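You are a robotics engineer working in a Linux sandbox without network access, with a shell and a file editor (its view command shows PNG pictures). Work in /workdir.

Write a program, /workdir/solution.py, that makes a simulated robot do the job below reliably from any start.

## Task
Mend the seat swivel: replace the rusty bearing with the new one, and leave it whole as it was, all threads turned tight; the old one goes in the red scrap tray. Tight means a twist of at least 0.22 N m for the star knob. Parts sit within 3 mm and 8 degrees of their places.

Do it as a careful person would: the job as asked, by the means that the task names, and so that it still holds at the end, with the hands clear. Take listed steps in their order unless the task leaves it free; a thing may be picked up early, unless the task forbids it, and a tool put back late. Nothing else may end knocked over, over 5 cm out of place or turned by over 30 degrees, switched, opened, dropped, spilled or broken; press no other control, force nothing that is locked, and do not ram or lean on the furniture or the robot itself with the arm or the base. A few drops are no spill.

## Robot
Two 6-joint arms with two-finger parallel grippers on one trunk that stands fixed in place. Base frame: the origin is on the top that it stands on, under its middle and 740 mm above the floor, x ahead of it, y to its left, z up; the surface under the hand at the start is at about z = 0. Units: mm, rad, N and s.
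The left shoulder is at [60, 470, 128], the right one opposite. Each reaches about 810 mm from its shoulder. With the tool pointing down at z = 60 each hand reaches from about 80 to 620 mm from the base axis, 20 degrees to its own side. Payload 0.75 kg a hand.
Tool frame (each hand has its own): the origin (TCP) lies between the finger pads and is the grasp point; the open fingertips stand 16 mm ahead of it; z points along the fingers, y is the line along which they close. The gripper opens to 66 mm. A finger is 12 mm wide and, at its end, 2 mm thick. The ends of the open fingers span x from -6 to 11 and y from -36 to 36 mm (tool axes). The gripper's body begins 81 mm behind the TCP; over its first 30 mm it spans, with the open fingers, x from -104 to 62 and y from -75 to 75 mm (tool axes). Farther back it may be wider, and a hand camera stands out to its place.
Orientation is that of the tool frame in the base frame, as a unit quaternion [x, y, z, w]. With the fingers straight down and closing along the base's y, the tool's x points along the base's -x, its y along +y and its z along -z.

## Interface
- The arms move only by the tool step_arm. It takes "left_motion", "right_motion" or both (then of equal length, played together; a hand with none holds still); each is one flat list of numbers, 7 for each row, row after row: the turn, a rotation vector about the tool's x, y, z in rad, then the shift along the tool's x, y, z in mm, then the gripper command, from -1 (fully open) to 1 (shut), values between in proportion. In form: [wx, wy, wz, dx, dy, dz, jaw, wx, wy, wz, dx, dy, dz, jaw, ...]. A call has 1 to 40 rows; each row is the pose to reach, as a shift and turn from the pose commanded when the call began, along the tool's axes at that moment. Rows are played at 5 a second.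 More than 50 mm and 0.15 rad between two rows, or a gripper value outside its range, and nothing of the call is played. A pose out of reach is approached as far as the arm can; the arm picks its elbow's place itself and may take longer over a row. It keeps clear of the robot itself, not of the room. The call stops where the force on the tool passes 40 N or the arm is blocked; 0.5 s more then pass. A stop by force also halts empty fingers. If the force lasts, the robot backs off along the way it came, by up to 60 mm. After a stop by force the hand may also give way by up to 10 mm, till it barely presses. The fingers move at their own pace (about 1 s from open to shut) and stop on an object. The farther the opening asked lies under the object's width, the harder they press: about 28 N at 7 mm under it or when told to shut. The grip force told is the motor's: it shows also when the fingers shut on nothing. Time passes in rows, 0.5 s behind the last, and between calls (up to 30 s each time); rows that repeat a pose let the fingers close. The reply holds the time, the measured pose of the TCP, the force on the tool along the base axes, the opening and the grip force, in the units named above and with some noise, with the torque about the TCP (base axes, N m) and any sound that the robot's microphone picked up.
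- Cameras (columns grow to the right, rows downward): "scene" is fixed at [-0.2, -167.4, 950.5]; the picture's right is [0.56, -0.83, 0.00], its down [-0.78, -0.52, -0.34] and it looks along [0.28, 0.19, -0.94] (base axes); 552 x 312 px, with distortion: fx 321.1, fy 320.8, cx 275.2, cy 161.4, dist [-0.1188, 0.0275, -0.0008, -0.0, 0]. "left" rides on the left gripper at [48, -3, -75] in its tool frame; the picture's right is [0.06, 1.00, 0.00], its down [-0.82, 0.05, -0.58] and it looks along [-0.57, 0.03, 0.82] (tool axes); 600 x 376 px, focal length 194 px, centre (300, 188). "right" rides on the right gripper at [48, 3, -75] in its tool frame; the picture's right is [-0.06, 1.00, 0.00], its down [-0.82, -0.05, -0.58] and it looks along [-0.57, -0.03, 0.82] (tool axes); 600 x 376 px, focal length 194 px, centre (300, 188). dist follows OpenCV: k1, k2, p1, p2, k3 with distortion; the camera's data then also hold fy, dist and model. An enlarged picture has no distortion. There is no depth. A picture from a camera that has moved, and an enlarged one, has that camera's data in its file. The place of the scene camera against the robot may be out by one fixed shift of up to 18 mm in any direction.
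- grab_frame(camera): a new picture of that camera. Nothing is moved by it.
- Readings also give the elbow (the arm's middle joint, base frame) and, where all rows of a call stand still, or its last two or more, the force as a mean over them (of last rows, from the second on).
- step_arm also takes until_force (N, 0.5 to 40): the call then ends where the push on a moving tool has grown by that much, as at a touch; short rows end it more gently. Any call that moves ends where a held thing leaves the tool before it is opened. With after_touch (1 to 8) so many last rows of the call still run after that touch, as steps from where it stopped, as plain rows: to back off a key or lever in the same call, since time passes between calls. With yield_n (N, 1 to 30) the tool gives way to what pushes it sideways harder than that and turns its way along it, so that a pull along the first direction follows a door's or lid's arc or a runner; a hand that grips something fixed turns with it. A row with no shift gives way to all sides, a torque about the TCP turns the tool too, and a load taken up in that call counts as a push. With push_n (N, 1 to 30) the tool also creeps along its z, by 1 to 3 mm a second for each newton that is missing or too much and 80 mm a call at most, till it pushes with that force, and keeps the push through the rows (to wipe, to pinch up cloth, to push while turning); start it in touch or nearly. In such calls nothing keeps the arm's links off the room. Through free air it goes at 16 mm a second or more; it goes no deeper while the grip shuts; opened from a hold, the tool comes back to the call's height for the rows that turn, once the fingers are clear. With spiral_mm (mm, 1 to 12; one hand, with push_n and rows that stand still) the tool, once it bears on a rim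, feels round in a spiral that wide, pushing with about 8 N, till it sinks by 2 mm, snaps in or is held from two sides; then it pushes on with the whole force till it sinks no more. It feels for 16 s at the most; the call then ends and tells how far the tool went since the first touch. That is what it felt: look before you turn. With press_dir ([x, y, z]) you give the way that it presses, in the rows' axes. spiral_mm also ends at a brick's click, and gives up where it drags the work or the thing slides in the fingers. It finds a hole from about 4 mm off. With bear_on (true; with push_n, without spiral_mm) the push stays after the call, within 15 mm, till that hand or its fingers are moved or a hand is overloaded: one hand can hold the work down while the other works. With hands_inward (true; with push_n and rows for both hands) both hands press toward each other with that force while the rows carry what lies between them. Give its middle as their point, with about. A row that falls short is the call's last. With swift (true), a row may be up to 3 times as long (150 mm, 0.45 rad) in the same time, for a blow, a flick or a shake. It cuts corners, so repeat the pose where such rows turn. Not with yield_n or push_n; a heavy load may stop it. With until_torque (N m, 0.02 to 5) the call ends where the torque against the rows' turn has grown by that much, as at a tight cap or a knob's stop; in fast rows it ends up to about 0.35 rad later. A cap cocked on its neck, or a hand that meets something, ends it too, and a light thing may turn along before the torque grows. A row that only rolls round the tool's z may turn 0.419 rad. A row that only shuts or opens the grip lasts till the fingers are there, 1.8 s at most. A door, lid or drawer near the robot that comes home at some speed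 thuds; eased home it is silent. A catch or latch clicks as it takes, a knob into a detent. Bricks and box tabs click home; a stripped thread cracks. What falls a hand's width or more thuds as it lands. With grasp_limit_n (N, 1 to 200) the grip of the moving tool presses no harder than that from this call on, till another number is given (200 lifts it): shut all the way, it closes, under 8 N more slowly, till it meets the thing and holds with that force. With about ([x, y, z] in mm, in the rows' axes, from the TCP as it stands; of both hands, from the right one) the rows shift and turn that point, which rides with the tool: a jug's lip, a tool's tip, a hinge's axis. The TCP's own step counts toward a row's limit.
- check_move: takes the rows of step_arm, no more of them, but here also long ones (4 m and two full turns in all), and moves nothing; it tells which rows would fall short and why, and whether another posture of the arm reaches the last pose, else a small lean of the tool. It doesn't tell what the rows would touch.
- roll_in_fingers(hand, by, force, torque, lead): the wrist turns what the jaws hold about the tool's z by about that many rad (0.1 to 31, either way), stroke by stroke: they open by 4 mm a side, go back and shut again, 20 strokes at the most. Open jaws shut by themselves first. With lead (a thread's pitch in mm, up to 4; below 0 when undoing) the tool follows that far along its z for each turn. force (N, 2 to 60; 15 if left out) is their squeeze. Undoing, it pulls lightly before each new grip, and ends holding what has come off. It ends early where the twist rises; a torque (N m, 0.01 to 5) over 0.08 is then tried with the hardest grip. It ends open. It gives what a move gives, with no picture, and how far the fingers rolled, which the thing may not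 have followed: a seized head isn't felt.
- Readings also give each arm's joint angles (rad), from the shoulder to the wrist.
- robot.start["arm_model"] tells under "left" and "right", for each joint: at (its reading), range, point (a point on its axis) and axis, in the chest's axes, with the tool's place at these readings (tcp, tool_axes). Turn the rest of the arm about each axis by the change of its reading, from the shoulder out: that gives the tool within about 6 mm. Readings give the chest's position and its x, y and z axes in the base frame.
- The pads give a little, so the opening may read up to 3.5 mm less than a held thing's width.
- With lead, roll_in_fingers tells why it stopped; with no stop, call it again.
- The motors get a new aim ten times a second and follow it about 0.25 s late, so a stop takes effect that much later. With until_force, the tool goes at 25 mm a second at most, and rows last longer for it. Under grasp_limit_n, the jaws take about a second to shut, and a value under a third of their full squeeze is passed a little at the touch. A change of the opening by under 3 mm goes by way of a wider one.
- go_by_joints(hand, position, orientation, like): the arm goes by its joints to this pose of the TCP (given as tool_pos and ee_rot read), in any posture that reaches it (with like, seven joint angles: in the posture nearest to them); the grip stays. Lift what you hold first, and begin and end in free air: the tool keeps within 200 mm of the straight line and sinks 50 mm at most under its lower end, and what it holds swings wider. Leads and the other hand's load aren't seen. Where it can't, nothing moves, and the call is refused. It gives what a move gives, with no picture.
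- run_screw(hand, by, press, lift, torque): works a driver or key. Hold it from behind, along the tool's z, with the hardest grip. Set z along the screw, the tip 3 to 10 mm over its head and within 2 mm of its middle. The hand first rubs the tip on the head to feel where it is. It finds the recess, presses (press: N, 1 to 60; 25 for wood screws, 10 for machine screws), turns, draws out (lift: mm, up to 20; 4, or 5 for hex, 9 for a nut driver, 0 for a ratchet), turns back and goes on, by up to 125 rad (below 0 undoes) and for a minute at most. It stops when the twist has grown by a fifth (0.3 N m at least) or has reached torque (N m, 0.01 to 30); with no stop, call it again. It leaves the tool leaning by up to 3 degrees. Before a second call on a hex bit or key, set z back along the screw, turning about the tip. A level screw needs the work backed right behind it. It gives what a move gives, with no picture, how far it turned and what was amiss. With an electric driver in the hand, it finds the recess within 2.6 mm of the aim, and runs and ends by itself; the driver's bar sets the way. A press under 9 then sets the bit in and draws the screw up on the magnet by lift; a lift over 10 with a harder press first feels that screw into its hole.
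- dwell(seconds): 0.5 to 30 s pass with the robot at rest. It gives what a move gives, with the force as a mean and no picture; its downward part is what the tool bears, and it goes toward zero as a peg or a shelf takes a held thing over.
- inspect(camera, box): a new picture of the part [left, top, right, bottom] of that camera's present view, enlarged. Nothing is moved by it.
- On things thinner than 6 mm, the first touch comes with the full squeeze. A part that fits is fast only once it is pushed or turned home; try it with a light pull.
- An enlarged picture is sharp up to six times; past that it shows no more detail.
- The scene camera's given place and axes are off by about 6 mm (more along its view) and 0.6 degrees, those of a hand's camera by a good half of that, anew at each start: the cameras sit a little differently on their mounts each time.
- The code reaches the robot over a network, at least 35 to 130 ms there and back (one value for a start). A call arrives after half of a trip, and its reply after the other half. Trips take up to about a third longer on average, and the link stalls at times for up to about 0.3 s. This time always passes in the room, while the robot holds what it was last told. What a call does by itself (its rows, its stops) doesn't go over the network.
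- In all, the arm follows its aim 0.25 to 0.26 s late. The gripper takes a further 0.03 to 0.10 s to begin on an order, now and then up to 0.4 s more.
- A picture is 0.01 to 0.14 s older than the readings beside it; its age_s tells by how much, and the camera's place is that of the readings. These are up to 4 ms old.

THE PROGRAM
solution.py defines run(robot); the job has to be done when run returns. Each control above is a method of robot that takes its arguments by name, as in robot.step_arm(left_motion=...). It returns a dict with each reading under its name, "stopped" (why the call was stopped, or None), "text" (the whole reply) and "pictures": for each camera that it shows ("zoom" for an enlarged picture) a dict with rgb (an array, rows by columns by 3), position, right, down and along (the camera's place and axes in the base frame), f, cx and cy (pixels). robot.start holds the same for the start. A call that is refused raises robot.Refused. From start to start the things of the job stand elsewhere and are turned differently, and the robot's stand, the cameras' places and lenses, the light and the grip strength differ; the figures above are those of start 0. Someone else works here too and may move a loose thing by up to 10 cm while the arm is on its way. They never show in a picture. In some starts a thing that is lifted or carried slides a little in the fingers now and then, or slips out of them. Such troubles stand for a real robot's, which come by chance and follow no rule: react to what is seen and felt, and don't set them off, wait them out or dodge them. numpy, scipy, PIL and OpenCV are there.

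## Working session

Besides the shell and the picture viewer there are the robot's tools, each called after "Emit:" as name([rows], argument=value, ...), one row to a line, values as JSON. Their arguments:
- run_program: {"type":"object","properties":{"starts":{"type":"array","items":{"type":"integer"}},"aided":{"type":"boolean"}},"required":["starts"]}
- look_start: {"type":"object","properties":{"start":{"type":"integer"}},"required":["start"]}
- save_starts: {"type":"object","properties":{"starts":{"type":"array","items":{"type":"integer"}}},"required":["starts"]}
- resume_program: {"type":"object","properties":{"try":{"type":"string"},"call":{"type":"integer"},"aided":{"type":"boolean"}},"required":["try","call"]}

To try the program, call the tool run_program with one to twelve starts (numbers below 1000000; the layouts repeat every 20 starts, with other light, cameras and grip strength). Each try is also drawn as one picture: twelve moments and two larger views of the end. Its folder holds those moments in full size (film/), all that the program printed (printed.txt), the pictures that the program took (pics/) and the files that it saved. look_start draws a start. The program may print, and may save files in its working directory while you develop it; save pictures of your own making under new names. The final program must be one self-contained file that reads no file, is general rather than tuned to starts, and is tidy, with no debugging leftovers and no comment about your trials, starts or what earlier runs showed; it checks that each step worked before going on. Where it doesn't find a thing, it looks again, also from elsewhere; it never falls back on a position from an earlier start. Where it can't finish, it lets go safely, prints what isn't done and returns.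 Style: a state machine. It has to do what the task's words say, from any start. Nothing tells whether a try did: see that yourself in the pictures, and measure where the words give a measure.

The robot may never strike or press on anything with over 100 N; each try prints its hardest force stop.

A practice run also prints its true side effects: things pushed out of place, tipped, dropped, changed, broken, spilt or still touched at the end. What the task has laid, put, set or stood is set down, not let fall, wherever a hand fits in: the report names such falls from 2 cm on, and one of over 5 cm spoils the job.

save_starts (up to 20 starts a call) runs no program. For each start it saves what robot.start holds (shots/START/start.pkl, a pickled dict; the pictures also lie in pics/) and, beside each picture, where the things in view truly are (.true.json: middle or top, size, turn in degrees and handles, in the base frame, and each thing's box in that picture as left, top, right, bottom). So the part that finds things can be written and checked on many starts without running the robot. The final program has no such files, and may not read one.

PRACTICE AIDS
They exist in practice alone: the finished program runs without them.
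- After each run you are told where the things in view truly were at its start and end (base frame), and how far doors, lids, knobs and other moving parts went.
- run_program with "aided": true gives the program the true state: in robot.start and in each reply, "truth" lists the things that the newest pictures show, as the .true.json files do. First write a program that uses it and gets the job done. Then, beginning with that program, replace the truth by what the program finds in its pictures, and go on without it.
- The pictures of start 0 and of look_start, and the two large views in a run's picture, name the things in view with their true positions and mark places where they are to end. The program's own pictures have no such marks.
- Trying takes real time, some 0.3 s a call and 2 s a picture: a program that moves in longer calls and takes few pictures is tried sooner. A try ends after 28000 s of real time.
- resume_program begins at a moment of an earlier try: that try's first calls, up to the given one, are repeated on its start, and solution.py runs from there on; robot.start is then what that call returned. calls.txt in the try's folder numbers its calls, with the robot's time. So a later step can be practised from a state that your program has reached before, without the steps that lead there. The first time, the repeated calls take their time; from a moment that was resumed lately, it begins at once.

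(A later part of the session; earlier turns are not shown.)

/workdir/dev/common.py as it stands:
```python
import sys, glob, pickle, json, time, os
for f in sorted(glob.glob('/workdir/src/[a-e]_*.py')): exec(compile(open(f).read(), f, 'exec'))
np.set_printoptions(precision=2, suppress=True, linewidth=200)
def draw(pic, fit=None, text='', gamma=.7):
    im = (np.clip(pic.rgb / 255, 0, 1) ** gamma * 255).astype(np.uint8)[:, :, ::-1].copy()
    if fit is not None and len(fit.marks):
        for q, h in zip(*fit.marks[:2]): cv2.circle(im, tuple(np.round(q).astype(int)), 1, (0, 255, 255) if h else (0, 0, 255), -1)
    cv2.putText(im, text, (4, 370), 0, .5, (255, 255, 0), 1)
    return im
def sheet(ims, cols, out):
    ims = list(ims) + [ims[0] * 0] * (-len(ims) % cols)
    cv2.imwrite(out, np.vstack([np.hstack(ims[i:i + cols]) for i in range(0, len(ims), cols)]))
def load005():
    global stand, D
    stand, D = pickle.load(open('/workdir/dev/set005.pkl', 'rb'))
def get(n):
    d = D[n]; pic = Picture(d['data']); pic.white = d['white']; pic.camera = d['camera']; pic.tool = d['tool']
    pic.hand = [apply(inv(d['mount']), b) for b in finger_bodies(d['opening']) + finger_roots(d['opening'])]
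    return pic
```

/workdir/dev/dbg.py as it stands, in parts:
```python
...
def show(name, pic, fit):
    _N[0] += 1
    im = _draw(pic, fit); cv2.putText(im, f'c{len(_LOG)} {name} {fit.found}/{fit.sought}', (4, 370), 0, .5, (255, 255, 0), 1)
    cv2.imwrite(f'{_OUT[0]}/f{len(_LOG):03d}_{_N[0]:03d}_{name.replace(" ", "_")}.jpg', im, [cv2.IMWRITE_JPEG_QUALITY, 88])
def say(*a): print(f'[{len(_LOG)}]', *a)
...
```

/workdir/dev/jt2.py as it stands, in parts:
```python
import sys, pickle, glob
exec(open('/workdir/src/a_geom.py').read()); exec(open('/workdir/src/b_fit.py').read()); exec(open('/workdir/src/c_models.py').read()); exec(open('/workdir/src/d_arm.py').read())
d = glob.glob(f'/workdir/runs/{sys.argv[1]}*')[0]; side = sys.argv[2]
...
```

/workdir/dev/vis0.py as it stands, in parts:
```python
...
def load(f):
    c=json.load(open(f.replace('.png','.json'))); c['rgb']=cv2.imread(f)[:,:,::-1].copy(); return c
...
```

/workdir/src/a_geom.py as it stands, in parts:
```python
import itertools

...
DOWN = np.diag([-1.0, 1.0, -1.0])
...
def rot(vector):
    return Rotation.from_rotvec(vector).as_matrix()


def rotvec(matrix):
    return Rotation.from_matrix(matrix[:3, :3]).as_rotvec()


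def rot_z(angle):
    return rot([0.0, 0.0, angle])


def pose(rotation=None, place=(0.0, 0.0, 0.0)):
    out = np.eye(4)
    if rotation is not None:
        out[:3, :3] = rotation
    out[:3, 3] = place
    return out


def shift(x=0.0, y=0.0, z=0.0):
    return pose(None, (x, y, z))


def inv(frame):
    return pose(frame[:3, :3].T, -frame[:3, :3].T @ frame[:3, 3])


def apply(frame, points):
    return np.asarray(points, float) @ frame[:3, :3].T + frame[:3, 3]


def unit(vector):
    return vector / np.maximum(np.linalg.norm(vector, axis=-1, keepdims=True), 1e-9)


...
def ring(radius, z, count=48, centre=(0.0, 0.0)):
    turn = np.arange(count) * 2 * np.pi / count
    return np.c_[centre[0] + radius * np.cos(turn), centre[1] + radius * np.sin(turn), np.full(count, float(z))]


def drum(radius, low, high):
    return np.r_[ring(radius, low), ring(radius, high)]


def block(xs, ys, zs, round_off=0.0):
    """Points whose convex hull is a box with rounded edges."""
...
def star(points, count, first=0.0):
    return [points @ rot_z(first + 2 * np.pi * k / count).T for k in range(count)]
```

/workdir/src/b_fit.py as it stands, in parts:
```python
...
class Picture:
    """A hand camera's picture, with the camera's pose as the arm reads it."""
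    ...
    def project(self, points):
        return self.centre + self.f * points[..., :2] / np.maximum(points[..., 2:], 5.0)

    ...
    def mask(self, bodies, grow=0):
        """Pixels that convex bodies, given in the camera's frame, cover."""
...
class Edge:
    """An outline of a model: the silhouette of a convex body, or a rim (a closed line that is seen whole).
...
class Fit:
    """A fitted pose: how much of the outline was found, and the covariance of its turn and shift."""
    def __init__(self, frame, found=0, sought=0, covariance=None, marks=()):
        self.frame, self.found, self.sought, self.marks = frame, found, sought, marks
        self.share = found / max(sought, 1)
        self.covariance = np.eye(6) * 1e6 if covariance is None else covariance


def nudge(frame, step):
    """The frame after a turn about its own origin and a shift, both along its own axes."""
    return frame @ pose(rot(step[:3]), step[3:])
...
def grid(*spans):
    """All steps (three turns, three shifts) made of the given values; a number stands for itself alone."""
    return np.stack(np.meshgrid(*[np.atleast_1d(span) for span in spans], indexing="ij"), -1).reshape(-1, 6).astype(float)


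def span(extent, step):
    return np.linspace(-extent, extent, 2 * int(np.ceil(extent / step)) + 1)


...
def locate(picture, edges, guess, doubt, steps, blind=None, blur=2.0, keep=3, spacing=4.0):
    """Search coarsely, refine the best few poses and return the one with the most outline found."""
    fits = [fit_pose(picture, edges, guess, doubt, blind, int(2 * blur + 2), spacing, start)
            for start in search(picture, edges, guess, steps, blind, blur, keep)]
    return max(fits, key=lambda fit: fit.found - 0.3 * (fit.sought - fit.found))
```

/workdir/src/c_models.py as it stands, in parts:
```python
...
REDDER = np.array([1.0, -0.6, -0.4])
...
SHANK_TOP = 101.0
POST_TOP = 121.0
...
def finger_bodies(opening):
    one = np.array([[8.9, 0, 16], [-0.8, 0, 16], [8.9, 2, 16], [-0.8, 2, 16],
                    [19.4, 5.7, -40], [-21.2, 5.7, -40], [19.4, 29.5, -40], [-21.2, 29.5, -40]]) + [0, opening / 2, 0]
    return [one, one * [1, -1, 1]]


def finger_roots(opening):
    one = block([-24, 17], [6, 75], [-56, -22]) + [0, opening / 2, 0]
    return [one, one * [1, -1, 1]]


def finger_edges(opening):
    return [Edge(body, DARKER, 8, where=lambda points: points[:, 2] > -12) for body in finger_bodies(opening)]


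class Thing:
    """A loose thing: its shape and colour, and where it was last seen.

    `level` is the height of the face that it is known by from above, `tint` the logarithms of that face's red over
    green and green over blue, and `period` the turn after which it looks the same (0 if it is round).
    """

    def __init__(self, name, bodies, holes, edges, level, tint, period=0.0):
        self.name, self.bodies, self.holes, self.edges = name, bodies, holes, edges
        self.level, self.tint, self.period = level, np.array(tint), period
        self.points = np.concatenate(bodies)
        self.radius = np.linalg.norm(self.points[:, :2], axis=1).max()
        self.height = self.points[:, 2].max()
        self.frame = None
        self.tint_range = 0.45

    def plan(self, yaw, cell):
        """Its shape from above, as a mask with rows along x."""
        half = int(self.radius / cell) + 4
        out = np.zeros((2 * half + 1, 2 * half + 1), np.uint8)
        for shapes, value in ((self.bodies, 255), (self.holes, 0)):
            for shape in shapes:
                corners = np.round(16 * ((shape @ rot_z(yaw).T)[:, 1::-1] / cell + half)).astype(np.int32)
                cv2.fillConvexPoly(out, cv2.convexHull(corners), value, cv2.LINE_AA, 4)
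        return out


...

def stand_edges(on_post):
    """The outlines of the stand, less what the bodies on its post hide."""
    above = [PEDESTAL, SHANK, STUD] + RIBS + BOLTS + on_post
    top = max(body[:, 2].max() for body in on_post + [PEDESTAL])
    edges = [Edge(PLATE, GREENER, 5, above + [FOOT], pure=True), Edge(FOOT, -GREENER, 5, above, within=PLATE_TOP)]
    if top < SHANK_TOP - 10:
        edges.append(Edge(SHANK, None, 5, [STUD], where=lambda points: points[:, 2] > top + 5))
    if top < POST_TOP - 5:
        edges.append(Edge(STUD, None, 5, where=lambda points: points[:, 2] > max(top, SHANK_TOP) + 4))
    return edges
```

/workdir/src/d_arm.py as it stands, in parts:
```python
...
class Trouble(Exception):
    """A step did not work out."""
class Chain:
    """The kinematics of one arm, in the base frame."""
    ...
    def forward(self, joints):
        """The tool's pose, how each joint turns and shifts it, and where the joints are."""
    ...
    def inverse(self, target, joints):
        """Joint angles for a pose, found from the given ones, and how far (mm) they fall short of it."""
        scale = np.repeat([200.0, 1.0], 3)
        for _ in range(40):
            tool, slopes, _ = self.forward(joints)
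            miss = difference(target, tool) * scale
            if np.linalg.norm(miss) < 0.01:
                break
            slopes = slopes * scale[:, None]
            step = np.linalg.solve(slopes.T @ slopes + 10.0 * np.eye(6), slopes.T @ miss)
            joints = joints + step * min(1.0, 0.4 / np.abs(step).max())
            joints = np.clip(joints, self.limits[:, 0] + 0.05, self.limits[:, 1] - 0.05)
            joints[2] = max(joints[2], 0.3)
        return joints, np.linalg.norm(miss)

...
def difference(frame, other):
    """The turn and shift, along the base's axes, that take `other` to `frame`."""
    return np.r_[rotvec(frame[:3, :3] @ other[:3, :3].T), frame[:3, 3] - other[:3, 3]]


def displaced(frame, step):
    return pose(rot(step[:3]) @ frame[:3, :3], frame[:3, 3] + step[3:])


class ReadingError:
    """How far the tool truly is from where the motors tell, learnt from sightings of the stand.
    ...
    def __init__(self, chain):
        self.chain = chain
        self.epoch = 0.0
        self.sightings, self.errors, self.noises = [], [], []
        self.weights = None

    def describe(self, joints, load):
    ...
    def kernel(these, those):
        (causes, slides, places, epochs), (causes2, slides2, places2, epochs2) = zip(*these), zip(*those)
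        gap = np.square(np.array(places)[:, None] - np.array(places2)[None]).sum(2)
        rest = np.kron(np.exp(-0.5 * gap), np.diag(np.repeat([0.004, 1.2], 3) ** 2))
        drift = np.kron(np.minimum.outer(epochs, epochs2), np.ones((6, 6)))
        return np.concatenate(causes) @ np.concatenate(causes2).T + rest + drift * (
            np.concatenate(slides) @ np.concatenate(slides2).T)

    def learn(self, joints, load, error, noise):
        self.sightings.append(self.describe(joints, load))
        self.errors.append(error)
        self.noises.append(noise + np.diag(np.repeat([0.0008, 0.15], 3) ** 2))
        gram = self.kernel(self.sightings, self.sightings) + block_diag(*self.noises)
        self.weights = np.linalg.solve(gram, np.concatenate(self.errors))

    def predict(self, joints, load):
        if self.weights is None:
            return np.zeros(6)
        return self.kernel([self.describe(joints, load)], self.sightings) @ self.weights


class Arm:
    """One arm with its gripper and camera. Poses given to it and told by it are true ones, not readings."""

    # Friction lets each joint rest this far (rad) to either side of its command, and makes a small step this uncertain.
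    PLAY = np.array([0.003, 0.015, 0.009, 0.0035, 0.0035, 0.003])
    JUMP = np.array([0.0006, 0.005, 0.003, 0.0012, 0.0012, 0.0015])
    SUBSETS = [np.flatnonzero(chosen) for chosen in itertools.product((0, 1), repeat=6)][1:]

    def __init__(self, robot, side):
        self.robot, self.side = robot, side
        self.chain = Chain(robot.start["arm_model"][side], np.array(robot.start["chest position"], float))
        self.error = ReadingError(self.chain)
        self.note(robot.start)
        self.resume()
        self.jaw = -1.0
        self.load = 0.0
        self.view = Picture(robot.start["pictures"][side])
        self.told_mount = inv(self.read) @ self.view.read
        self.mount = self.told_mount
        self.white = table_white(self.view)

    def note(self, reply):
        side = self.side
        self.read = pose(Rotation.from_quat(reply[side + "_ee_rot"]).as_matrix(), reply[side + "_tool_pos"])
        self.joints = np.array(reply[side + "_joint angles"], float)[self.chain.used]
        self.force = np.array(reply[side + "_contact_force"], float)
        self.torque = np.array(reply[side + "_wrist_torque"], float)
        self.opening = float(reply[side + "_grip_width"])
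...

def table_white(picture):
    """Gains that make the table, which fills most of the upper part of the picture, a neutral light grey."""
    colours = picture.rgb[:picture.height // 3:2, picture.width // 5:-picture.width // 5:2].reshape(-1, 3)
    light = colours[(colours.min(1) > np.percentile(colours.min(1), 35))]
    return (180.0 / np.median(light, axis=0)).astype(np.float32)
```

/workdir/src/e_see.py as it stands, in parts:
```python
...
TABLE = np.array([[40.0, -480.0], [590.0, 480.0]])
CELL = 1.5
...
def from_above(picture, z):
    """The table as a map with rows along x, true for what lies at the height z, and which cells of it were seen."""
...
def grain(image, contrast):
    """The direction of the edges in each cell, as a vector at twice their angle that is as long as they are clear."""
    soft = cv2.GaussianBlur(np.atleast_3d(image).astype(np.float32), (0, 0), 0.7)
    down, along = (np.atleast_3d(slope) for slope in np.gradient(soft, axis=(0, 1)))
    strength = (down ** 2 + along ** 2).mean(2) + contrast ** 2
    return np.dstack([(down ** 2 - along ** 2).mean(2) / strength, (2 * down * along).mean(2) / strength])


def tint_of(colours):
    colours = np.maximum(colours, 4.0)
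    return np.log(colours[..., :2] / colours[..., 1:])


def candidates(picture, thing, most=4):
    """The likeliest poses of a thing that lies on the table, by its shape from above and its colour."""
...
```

```bash
cd /workdir && python - <<'EOF'
p='/workdir/src/c_models.py'; s=open(p).read()
a=s.index('class Thing'); b=s.index('def stand_edges')
s=s[:a]+'''def hand_room(points, opening):
    """About how far (mm) the nearest of some points, given in the tool's frame, keeps from the hand."""
    x, y, height = points[:, 0], np.abs(points[:, 1]), 16.0 - points[:, 2]
    fingers = np.max([-height, y - np.minimum(opening / 2 + 2 + 0.8 * height, 78), x - 9 - 0.25 * height,
                      -1 - 0.4 * height - x], axis=0)
    body = np.max([np.where(x > 20, 70, 92) - height, y - 78, x - 70, -108 - x], axis=0)
    return min(fingers.min(), body.min())


def skin(body):
    """Points all round a convex body, at its top and half way up."""
    corners = cv2.convexHull(body[:, :2].astype(np.float32))[:, 0]
    line = np.concatenate([np.linspace(a, b, int(np.linalg.norm(b - a) / 6) + 1, endpoint=False)
                           for a, b in zip(corners, np.roll(corners, -1, 0))])
    return np.concatenate([np.c_[line, np.full(len(line), z)] for z in (body[:, 2].max(), body[:, 2].mean())])


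class Thing:
    """A loose thing: its shape and colour, and its pose when it was last seen.

    `level` is the height of the outline that it is known by from above, and `period` the turn after which it looks
    the same (0 if it is round). `tints` bounds the logarithms of its red over green and of its green over blue.
    """

    def __init__(self, name, bodies, holes, edges, level, tints, period=0.0):
        self.name, self.bodies, self.holes, self.edges = name, bodies, holes, edges
        self.level, self.tints, self.period = level, np.array(tints), period
        self.points = np.concatenate([skin(body) for body in bodies] + bodies)
        self.radius = np.linalg.norm(self.points[:, :2], axis=1).max()
        self.height = self.points[:, 2].max()
        self.frame = None

    def plan(self, yaw, cell):
        """Its shape from above, as a mask with rows along x."""
        half = int(self.radius / cell) + 4
        out = np.zeros((2 * half + 1, 2 * half + 1), np.uint8)
        for shapes, value in ((self.bodies, 255), (self.holes, 0)):
            for shape in shapes:
                corners = np.round(16 * ((shape @ rot_z(yaw).T)[:, 1::-1] / cell + half)).astype(np.int32)
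                cv2.fillConvexPoly(out, cv2.convexHull(corners), value, cv2.LINE_AA, 4)
        return out.astype(np.float32)

    def has_colour(self, colours):
        colours = np.maximum(colours, 4.0)
        tint = np.log(colours[..., :2] / colours[..., 1:])
        return ((tint > self.tints[:, 0]) & (tint < self.tints[:, 1])).all(-1)


class Part(Thing):
    """A part of the swivel. It belongs on the post at the height `seat`, and is a close fit from the height `entry` down.

    The fingers pinch it `pinch` above its underside, where it is `width` wide; `load` is about its weight (kg).
    """

    def __init__(self, *shape, seat, entry, pinch, width, load, **more):
        super().__init__(*shape, **more)
        self.seat, self.entry, self.pinch, self.width, self.load = seat, entry, pinch, width, load


def make_disc(name, radius, height, bore, tints, **more):
    body, hole = drum(radius, 0, height), ring(bore, height)
    edges = [Edge(ring(radius, height, 96), None, 4), Edge(hole, None, 4), Edge(body, None, 4, side=-1)]
    return Part(name, [body], [hole], edges, height, tints, width=2 * radius, **more)


def make_bearing(name, tints):
    return make_disc(name, 26, 16, 7.6, tints, seat=56.0, entry=SHANK_TOP, pinch=10.0, load=0.3)


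def make_collar():
    return make_disc("brass collar", 15, 9, 4.53, ((-0.05, 0.6), (0.25, 3.0)),
                     seat=SHANK_TOP, entry=POST_TOP, pinch=7.8, load=0.05)


def make_spider():
    hub, bore = drum(20, 0, 28), ring(7.57, 28)
    arms = star(block([10, 85], [-10.95, 10.95], [2, 11.93], 0.5), 4, np.pi / 4)
    holes = star(ring(3.57, 11.93, 24, (73, 0)), 4, np.pi / 4)
    edges = [Edge(ring(20, 28, 96), None, 3), Edge(bore, None, 3)] + [Edge(line, None, 4, [hub]) for line in arms + holes]
    return Part("spider", [hub] + arms, [bore] + holes, edges, 12.0, ((0.06, 0.5), (-0.15, 0.35)), period=np.pi / 2,
                seat=72.0, entry=SHANK_TOP, pinch=20.0, width=40.0, load=0.4)


def make_knob():
    quarter = np.linspace(0, np.pi / 2, 4)
    lobe = []
    for z, way in ((13.97, -1), (22.52, 1)):
        for slope in quarter:
            inset, height = 1.53 * (1 - np.cos(slope)), z + way * 1.53 * np.sin(slope)
            lobe += [[16.84 + (3.8 - inset) * np.cos(turn), 1.19 + (3.8 - inset) * np.sin(turn), height] for turn in quarter]
            lobe.append([0.0, 6.08 - inset, height])
    bodies = star(np.r_[lobe, np.multiply(lobe, [1, -1, 1])], 5) + [drum(8.8, 0, 15)]
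    edges = [Edge(body, None, 5, [other for other in bodies if other is not body]) for body in bodies]
    return Part("star knob", bodies, [], edges, 20.0, ((-0.35, 0.15), (-0.4, 0.15)), period=2 * np.pi / 5,
                seat=109.5, entry=POST_TOP, pinch=13.0, width=39.0, load=0.05)


def make_tray():
    body = block([-65, 65], [-55, 55], [0, 30], 3.0)
    return Thing("scrap tray", [body], [], [Edge(body, REDDER, 12)], 25.0, ((0.5, 3.0), (-0.4, 0.36)), period=np.pi)


'''+s[b:]
open(p,'w').write(s)

p='/workdir/src/e_see.py'; s=open(p).read()
s=s[:s.index('def tint_of')]+'''def candidates(picture, thing, most=3):
    """The likeliest poses of a thing that lies on the table, by its shape from above and its colour."""
    image, seen = from_above(picture, thing.level)
    edges = cv2.GaussianBlur(grain(image, 2.5) * seen[..., None], (0, 0), 0.5 + thing.radius / 50)
    coloured = (thing.has_colour(image) & seen).astype(np.float32)
    yaws = np.arange(0.0, thing.period, 8.0 / thing.radius) if thing.period else [0.0]
    scores = []
    for yaw in yaws:
        plan = thing.plan(yaw, CELL)
        outline = grain(plan, 60.0)
        agreed = sum(cv2.filter2D(edges[..., k], -1, outline[..., k], borderType=cv2.BORDER_CONSTANT) for k in (0, 1))
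        cover = cv2.filter2D(coloured, -1, plan / plan.sum(), borderType=cv2.BORDER_CONSTANT)
        scores.append(agreed / np.linalg.norm(outline, axis=2).sum() * np.clip(2 * cover, 0, 1))
    best, turn = np.max(scores, 0), np.argmax(scores, 0)
    found = []
    while len(found) < most and best.max() > 0.2:
        cell = np.unravel_index(best.argmax(), best.shape)
        found.append(pose(rot_z(yaws[turn[cell]]), (*(TABLE[0] + CELL * np.array(cell)), 0.0)))
        cv2.circle(best, (int(cell[1]), int(cell[0])), int(thing.radius / CELL), 0.0, -1)
    return found


def match(picture, thing, guess, reach, turn=0.1, tilt=0.015, hidden_by=()):
    """The thing's true pose if the picture shows it within `reach` mm and `turn` rad of the guess, or else None."""
    frame = inv(picture.camera) @ guess
    blind = picture.mask(picture.hand + [apply(inv(picture.camera), body) for body in hidden_by], 3)
    distance = max(np.linalg.norm(frame[:3, 3]), 50.0)
    step = max(3.5 * distance / picture.f, reach / 9)
    blur = step * picture.f / distance
    turn_step = 1.5 * step / thing.radius
    steps = grid(0, 0, span(turn_step, turn_step) if thing.period else 0, span(reach, step), span(reach, step),
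                 span(reach, 0.8 * distance * turn_step))
    steps[:, 3:] = steps[:, 3:] * [1, 1, 0] + steps[:, 5:] * unit(inv(frame)[:3, 3])
    doubt = [tilt, tilt, 0.3 if thing.period else 1e-4] + [reach + 2] * 3
    turns = span(turn, 3 * turn_step) if thing.period and turn > 1.5 * turn_step else [0.0]
    fit = max((locate(picture, thing.edges, frame @ pose(rot_z(angle)), doubt, steps, blind, blur, keep=2)
               for angle in turns), key=Fit.merit)
    shown = picture.mask([apply(fit.frame, body) for body in thing.bodies]) > blind
    colour = np.median(picture.rgb[shown], axis=0) * picture.white if shown.any() else np.ones(3)  # dev
    show(thing.name, picture, fit, 'tint', np.log(np.maximum(colour[:2], 4) / np.maximum(colour[1:], 4)), 'off', (inv(frame) @ fit.frame)[:3, 3], np.degrees(rotvec(inv(frame) @ fit.frame)))  # dev
    if fit.share > 0.66 and fit.found > 25 and thing.has_colour(picture.rgb[shown] * picture.white).sum() > 0.3 * shown.sum():
        return picture.camera @ fit.frame
    return None


def match_stand(picture, guess, on_post):
    """The fit of the stand near its guessed pose, or None."""
    frame, blind = inv(picture.camera) @ guess, picture.mask(picture.hand, 5)
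    for reach, turn, blur in ((6, 0.0, 3.0), (24, 0.06, 6.0)):
        steps = grid(0, 0, span(turn, 0.03), span(reach, blur / 2), span(reach, blur / 2), span(reach, 8))
        fit = locate(picture, stand_edges(on_post), frame, [0.03] * 3 + [2 * reach] * 3, steps, blind, blur)
        show("stand", picture, fit)  # dev
        if fit.share > 0.7 and fit.found > 50:
            return fit
    return None
'''
open(p,'w').write(s)

p='/workdir/src/b_fit.py'; s=open(p).read()
s=s.replace('''        self.covariance = np.eye(6) * 1e6 if covariance is None else covariance
''','''        self.covariance = np.eye(6) * 1e6 if covariance is None else covariance

    def merit(self):
        return self.found - 0.3 * (self.sought - self.found)
''').replace("key=lambda fit: fit.found - 0.3 * (fit.sought - fit.found))","key=Fit.merit)")
open(p,'w').write(s)

p='/workdir/src/d_arm.py'; s=open(p).read()
a=s.index('    def learn(self, joints'); b=s.index('def table_white')
s=s[:a]+'''    def learn(self, joints, load, error, noise):
        self.sightings.append(self.describe(joints, load))
        self.errors.append(error)
        self.noises.append(noise + np.diag(np.repeat([0.0008, 0.12], 3) ** 2))
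        self.gram = self.kernel(self.sightings, self.sightings) + block_diag(*self.noises)
        self.weights = np.linalg.solve(self.gram, np.concatenate(self.errors))

    def predict(self, joints, load):
        if self.weights is None:
            return np.zeros(6)
        return self.kernel([self.describe(joints, load)], self.sightings) @ self.weights

    def doubt(self, joints, load):
        """How uncertain (mm) the tool's place is, sideways."""
        here = [self.describe(joints, load)]
        known = self.kernel(here, self.sightings)
        return np.sqrt(np.diag(self.kernel(here, here) - known @ np.linalg.solve(self.gram, known.T))[3:5].sum())


def lifted(frame, height):
    return shift(z=height) @ frame


class Arm:
    """One arm with its gripper and camera. Poses given to it and told by it are true ones, not readings."""

    def __init__(self, robot, side):
        self.robot, self.side = robot, side
        self.chain = Chain(robot.start["arm_model"][side], np.array(robot.start["chest position"], float))
        self.error = ReadingError(self.chain)
        self.note(robot.start)
        self.command = self.read
        self.jaw = -1.0
        self.load = 0.0
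        self.parked = False
        self.view = Picture(robot.start["pictures"][side])
        self.mount = inv(self.read) @ self.view.read
        self.white = table_white(self.view)

    def note(self, reply):
        side = self.side
        self.read = pose(Rotation.from_quat(reply[side + "_ee_rot"]).as_matrix(), reply[side + "_tool_pos"])
        self.joints = np.array(reply[side + "_joint angles"], float)[self.chain.used]
        self.force = np.array(reply[side + "_contact_force"], float)
        self.torque = np.array(reply[side + "_wrist_torque"], float)
        self.opening = float(reply[side + "_grip_width"])

    @property
    def tool(self):
        return displaced(self.read, self.error.predict(self.joints, self.load))

    @property
    def push(self):
        """The upward force on the tool, as the elbow alone feels it: the shoulder's friction would drown it."""
        slopes = self.chain.forward(self.joints)[1][:, 2]
        return slopes @ np.r_[1000 * self.torque, self.force] / slopes[5]

    @property
    def twist(self):
        """The torque against a clockwise roll."""
        return -self.torque @ self.read[:3, 2]

    def heading(self, place):
        """The direction from the shoulder to a place."""
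        out = np.asarray(place, float) - self.chain.shoulder
        return np.arctan2(out[1], out[0])

    def pointing(self, place, turn=0.0, lean=0.0, back=(0.0, 0.0, 0.0)):
        """The tool's pose with its point `back` at the place: fingers down, turned, then leaning outward."""
        rotation = rot_z(self.heading(place) + turn) @ rot([0, -lean, 0]) @ DOWN
        return pose(rotation, place - rotation @ back)

    def reading_for(self, target):
        """What the motors will tell when the tool is truly at the target."""
        reading, joints = displaced(target, -self.error.predict(self.joints, self.load)), self.joints
        for _ in range(2):
            joints = self.chain.inverse(reading, joints)
            reading = displaced(target, -self.error.predict(joints, self.load))
        return reading

    def slack(self, target):
        return self.chain.slack(displaced(target, -self.error.predict(self.joints, self.load)))

    def toward(self, target, gain=1.0):
        """The command that takes the tool on to the target, keeping what has been made up for the joints' lag."""
        return displaced(self.command, gain * difference(self.reading_for(target), self.read))

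    def play(self, commands, **options):
        """Play poses as rows; True if the torque asked for in the options has ended them."""
        rows, last = [], self.command
        for command in commands:
            relative, way = inv(self.command) @ command, difference(command, last)
            if np.linalg.norm(way[3:]) > 48 or np.linalg.norm(way[:2]) > 0.145:
                raise Trouble("the arm is far from where it was sent")
            rows += [*rotvec(relative), *relative[:3, 3], self.jaw]
            last = command
        reply = self.robot.step_arm(**{self.side + "_motion": [float(value) for value in rows]}, **options)
        self.note(reply)
        self.parked = False
        self.command = self.read if reply["stopped"] or "out of reach" in reply["text"] else last
        if reply["stopped"] and not ("until_torque" in options and "torque" in reply["stopped"]):
            raise Trouble("the arm was stopped")
        return bool(reply["stopped"])

    def glide(self, command, pace=30.0):
        """Send the command along a straight line, easing in and out."""
        origin, way = self.command, difference(command, self.command)
        count = max(np.linalg.norm(way[3:]) / pace, np.linalg.norm(way[:3]) / 0.125)
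        if count <= 2:
            shares = np.arange(1, max(int(np.ceil(count)), 1) + 1)
        else:
            shares = np.cumsum(np.r_[0.5, np.ones(int(np.ceil(count)) - 1), 0.5])
        commands = [displaced(origin, way * share / shares[-1]) for share in shares] + [command]
        for first in range(0, len(commands), 20):
            self.play(commands[first:first + 20])

    def go(self, target, pace=30.0):
        self.glide(self.reading_for(target), pace)

    def rise(self, z, pace=12.0):
        """Go straight up until the TCP is at this height."""
        for _ in range(3):
            if self.tool[2, 3] < z - 2:
                self.glide(self.toward(lifted(self.tool, z - self.tool[2, 3] + 2)), pace)

    def settle(self, target, across=0.6, height=2.0, lift=10.0, tries=8):
        """Come down on the target again and again, making up the miss, so that friction always acts the same way."""
        tolerance = np.array([0.014, 0.014, 0.03, across, across, height])
        for attempt in range(tries):
            goal = self.toward(target, 0.8 if attempt else 1.0)
            if np.abs(difference(goal, self.command) / np.repeat([0.07, 15.0], 3)).max() > 1:
                self.glide(lifted(goal, lift), 12.0)
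            self.play([lifted(goal, lift * share) for share in (1, 1, 0.6, 0.3, 0.1, 0, 0)])
            miss = np.abs(difference(target, self.tool)) / tolerance
            if miss.max() < 1 + 0.08 * attempt:
                break
        say('settle', attempt + 1, np.degrees(difference(self.tool, target)[:3]), difference(self.tool, target)[3:], 'push', round(self.push, 1))  # dev
        if miss.max() > 5:
            raise Trouble("the hand does not get to its place")

    def lower(self, line, expected, lowest, steer_to=-np.inf):
        """Go down along the vertical through the pose `line` till the tool bears on something; True if it does.

        Heights are the TCP's. The steps are short near the heights `expected`. Below `steer_to` the tool is no
        longer steered, but left to follow what guides it.
        """
        free = max(self.push, 2.5)
        for _ in range(40):
            tool = self.tool
            z = tool[2, 3]
            if z < lowest:
                break
            step = np.clip(min(z - height - 3 if z > height - 5 else np.inf for height in expected), 3.0, 8.0)
            aim = lifted(line, z - line[2, 3]) if z > steer_to else tool
            self.glide(self.toward(lifted(displaced(tool, 0.6 * difference(aim, tool)), -step)), 4.0)
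            say('  lower', round(self.tool[2, 3] - expected[-1], 1), (self.tool - line)[:2, 3], 'push', round(self.push, 1), round(free, 1), self.force)  # dev
            if self.push > free + 6:
                return True
        return False

    def roll(self, angle, step=0.4, sink=0.0, **options):
        """Turn the wrist about the tool's axis, sinking along it on the way; True if a torque has ended that."""
        count = max(int(np.ceil(abs(angle) / step)), 1)
        origin = self.command
        commands = [origin @ pose(rot_z(angle * share), (0, 0, sink * share)) for share in np.arange(1, count + 1) / count]
        most = min(int(2.9 / step), 40)
        return any(self.play(commands[first:first + most], **options) for first in range(0, count, most))

    def set_jaw(self, opening):
        jaw = float(np.clip(1.0 - opening / 33.0, -1.0, 1.0))
        if jaw != self.jaw:
            self.jaw = jaw
            self.play([self.command] * 2)

    def look(self, points=None, margin=12):
        """A picture, enlarged around the given points if there are any. It knows the camera's true pose."""
        if points is None:
            data = self.robot.grab_frame(camera=self.side)["pictures"][self.side]
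        else:
            pixels = self.view.project(apply(inv(self.tool @ self.mount), points))
            size = np.array([self.view.width, self.view.height], float)
            low, high = np.clip(pixels.min(0) - margin, 0, size), np.clip(pixels.max(0) + margin, 0, size)
            half = size / 2 * np.clip(((high - low) / size).max(), 0.2, 1.0)
            middle = np.clip((low + high) / 2, half, size - half)
            box = [int(round(value)) for value in (*(middle - half), *(middle + half))]
            data = self.robot.inspect(camera=self.side, box=box)["pictures"]["zoom"]
        return self.adopt(Picture(data))

    def adopt(self, picture):
        picture.white = self.white
        picture.camera = self.tool @ self.mount
        picture.hand = [apply(inv(self.mount), body) for body in finger_bodies(self.opening) + finger_roots(self.opening)]
        return picture

    def calibrate(self):
        """Find how the camera sits on the hand, from where it sees the open fingertips."""
        tips = np.concatenate(finger_bodies(self.opening))
        picture = self.look(apply(self.tool, tips[tips[:, 2] > 0]), 40)
        steps = grid(0, 0, 0, span(13, 1), span(11, 1), span(14, 2))
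        fit = locate(picture, finger_edges(self.opening), inv(self.mount), [0.003] * 3 + [8] * 3, steps, blur=3.5, spacing=3)
        show('fingers', picture, fit, inv(fit.frame)[:3, 3] - self.mount[:3, 3])  # dev
        if fit.share > 0.7:
            self.mount = inv(fit.frame)
        return fit.share > 0.7

    def learn(self, fit, stand, trust=0.15):
        """Take in a sighting of the stand."""
        tool = stand @ inv(fit.frame) @ inv(self.mount)
        lever = np.block([[np.eye(3), np.zeros((3, 3))], [np.cross(np.eye(3), tool[:3, 3] - stand[:3, 3]).T, np.eye(3)]])
        slopes = lever @ block_diag(stand[:3, :3], stand[:3, :3])
        before = self.tool  # dev
        self.error.learn(self.joints, self.load, difference(tool, self.read), trust * slopes @ fit.covariance @ slopes.T)
        say('sight', self.side, 'innov', np.degrees(difference(tool, before)[:3]), difference(tool, before)[3:], 'left', difference(tool, self.tool)[3:], 'J6', round(self.joints[5], 2))  # dev


'''+s[b:]
s=s.replace('''        """Joint angles for a pose, found from the given ones, and how far (mm) they fall short of it."""''','''        """Joint angles for a pose, found from the given ones."""''').replace("return joints, np.linalg.norm(miss)","return joints").replace("        self.weights = None\n","        self.gram = self.weights = None\n")
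open(p,'w').write(s)
EOF
sed -i 's/^import itertools$//; ' src/a_geom.py && sed -i '1,2{/^$/d}' src/a_geom.py && head -5 src/a_geom.py
python - <<'EOF'
exec(open('/workdir/dev/common.py').read())
st=pickle.load(open('/workdir/shots/0/start.pkl','rb'))
c=Chain(st['arm_model']['right'],np.array(st['chest position']))
print(c.bones,c.hand,c.shoulder,c.limits)
for y in (-11,39):
  for z in (135,152,175,185):
    out=np.array([349,y,0])-c.shoulder; az=np.arctan2(out[1],out[0])
    print(y,z,[round(c.slack(pose(rot_z(az)@rot([0,-l,0])@DOWN,(349,y,z)))) for l in (0,.14,.25,.36,.5)])
EOF
```

```text
import cv2
import numpy as np
from scipy.linalg import block_diag
from scipy.spatial.transform import Rotation

605.9426268397349 199.7200290406548 [  60.  -470.1  128.2] [[-3.05  3.05]
 [-1.82  1.22]
 [ 0.03  3.11]
 [-3.05  3.05]
 [-1.83  2.2 ]
 [-3.05  3.05]]
-11 135 [25, 52, 74, 96, 124]
-11 152 [19, 46, 67, 89, 117]
-11 175 [10, 36, 57, 79, 107]
-11 185 [6, 32, 53, 75, 103]
39 135 [-15, 12, 34, 56, 84]
39 152 [-21, 6, 28, 49, 77]
39 175 [-29, -3, 19, 40, 68]
39 185 [-33, -7, 14, 36, 64]
```

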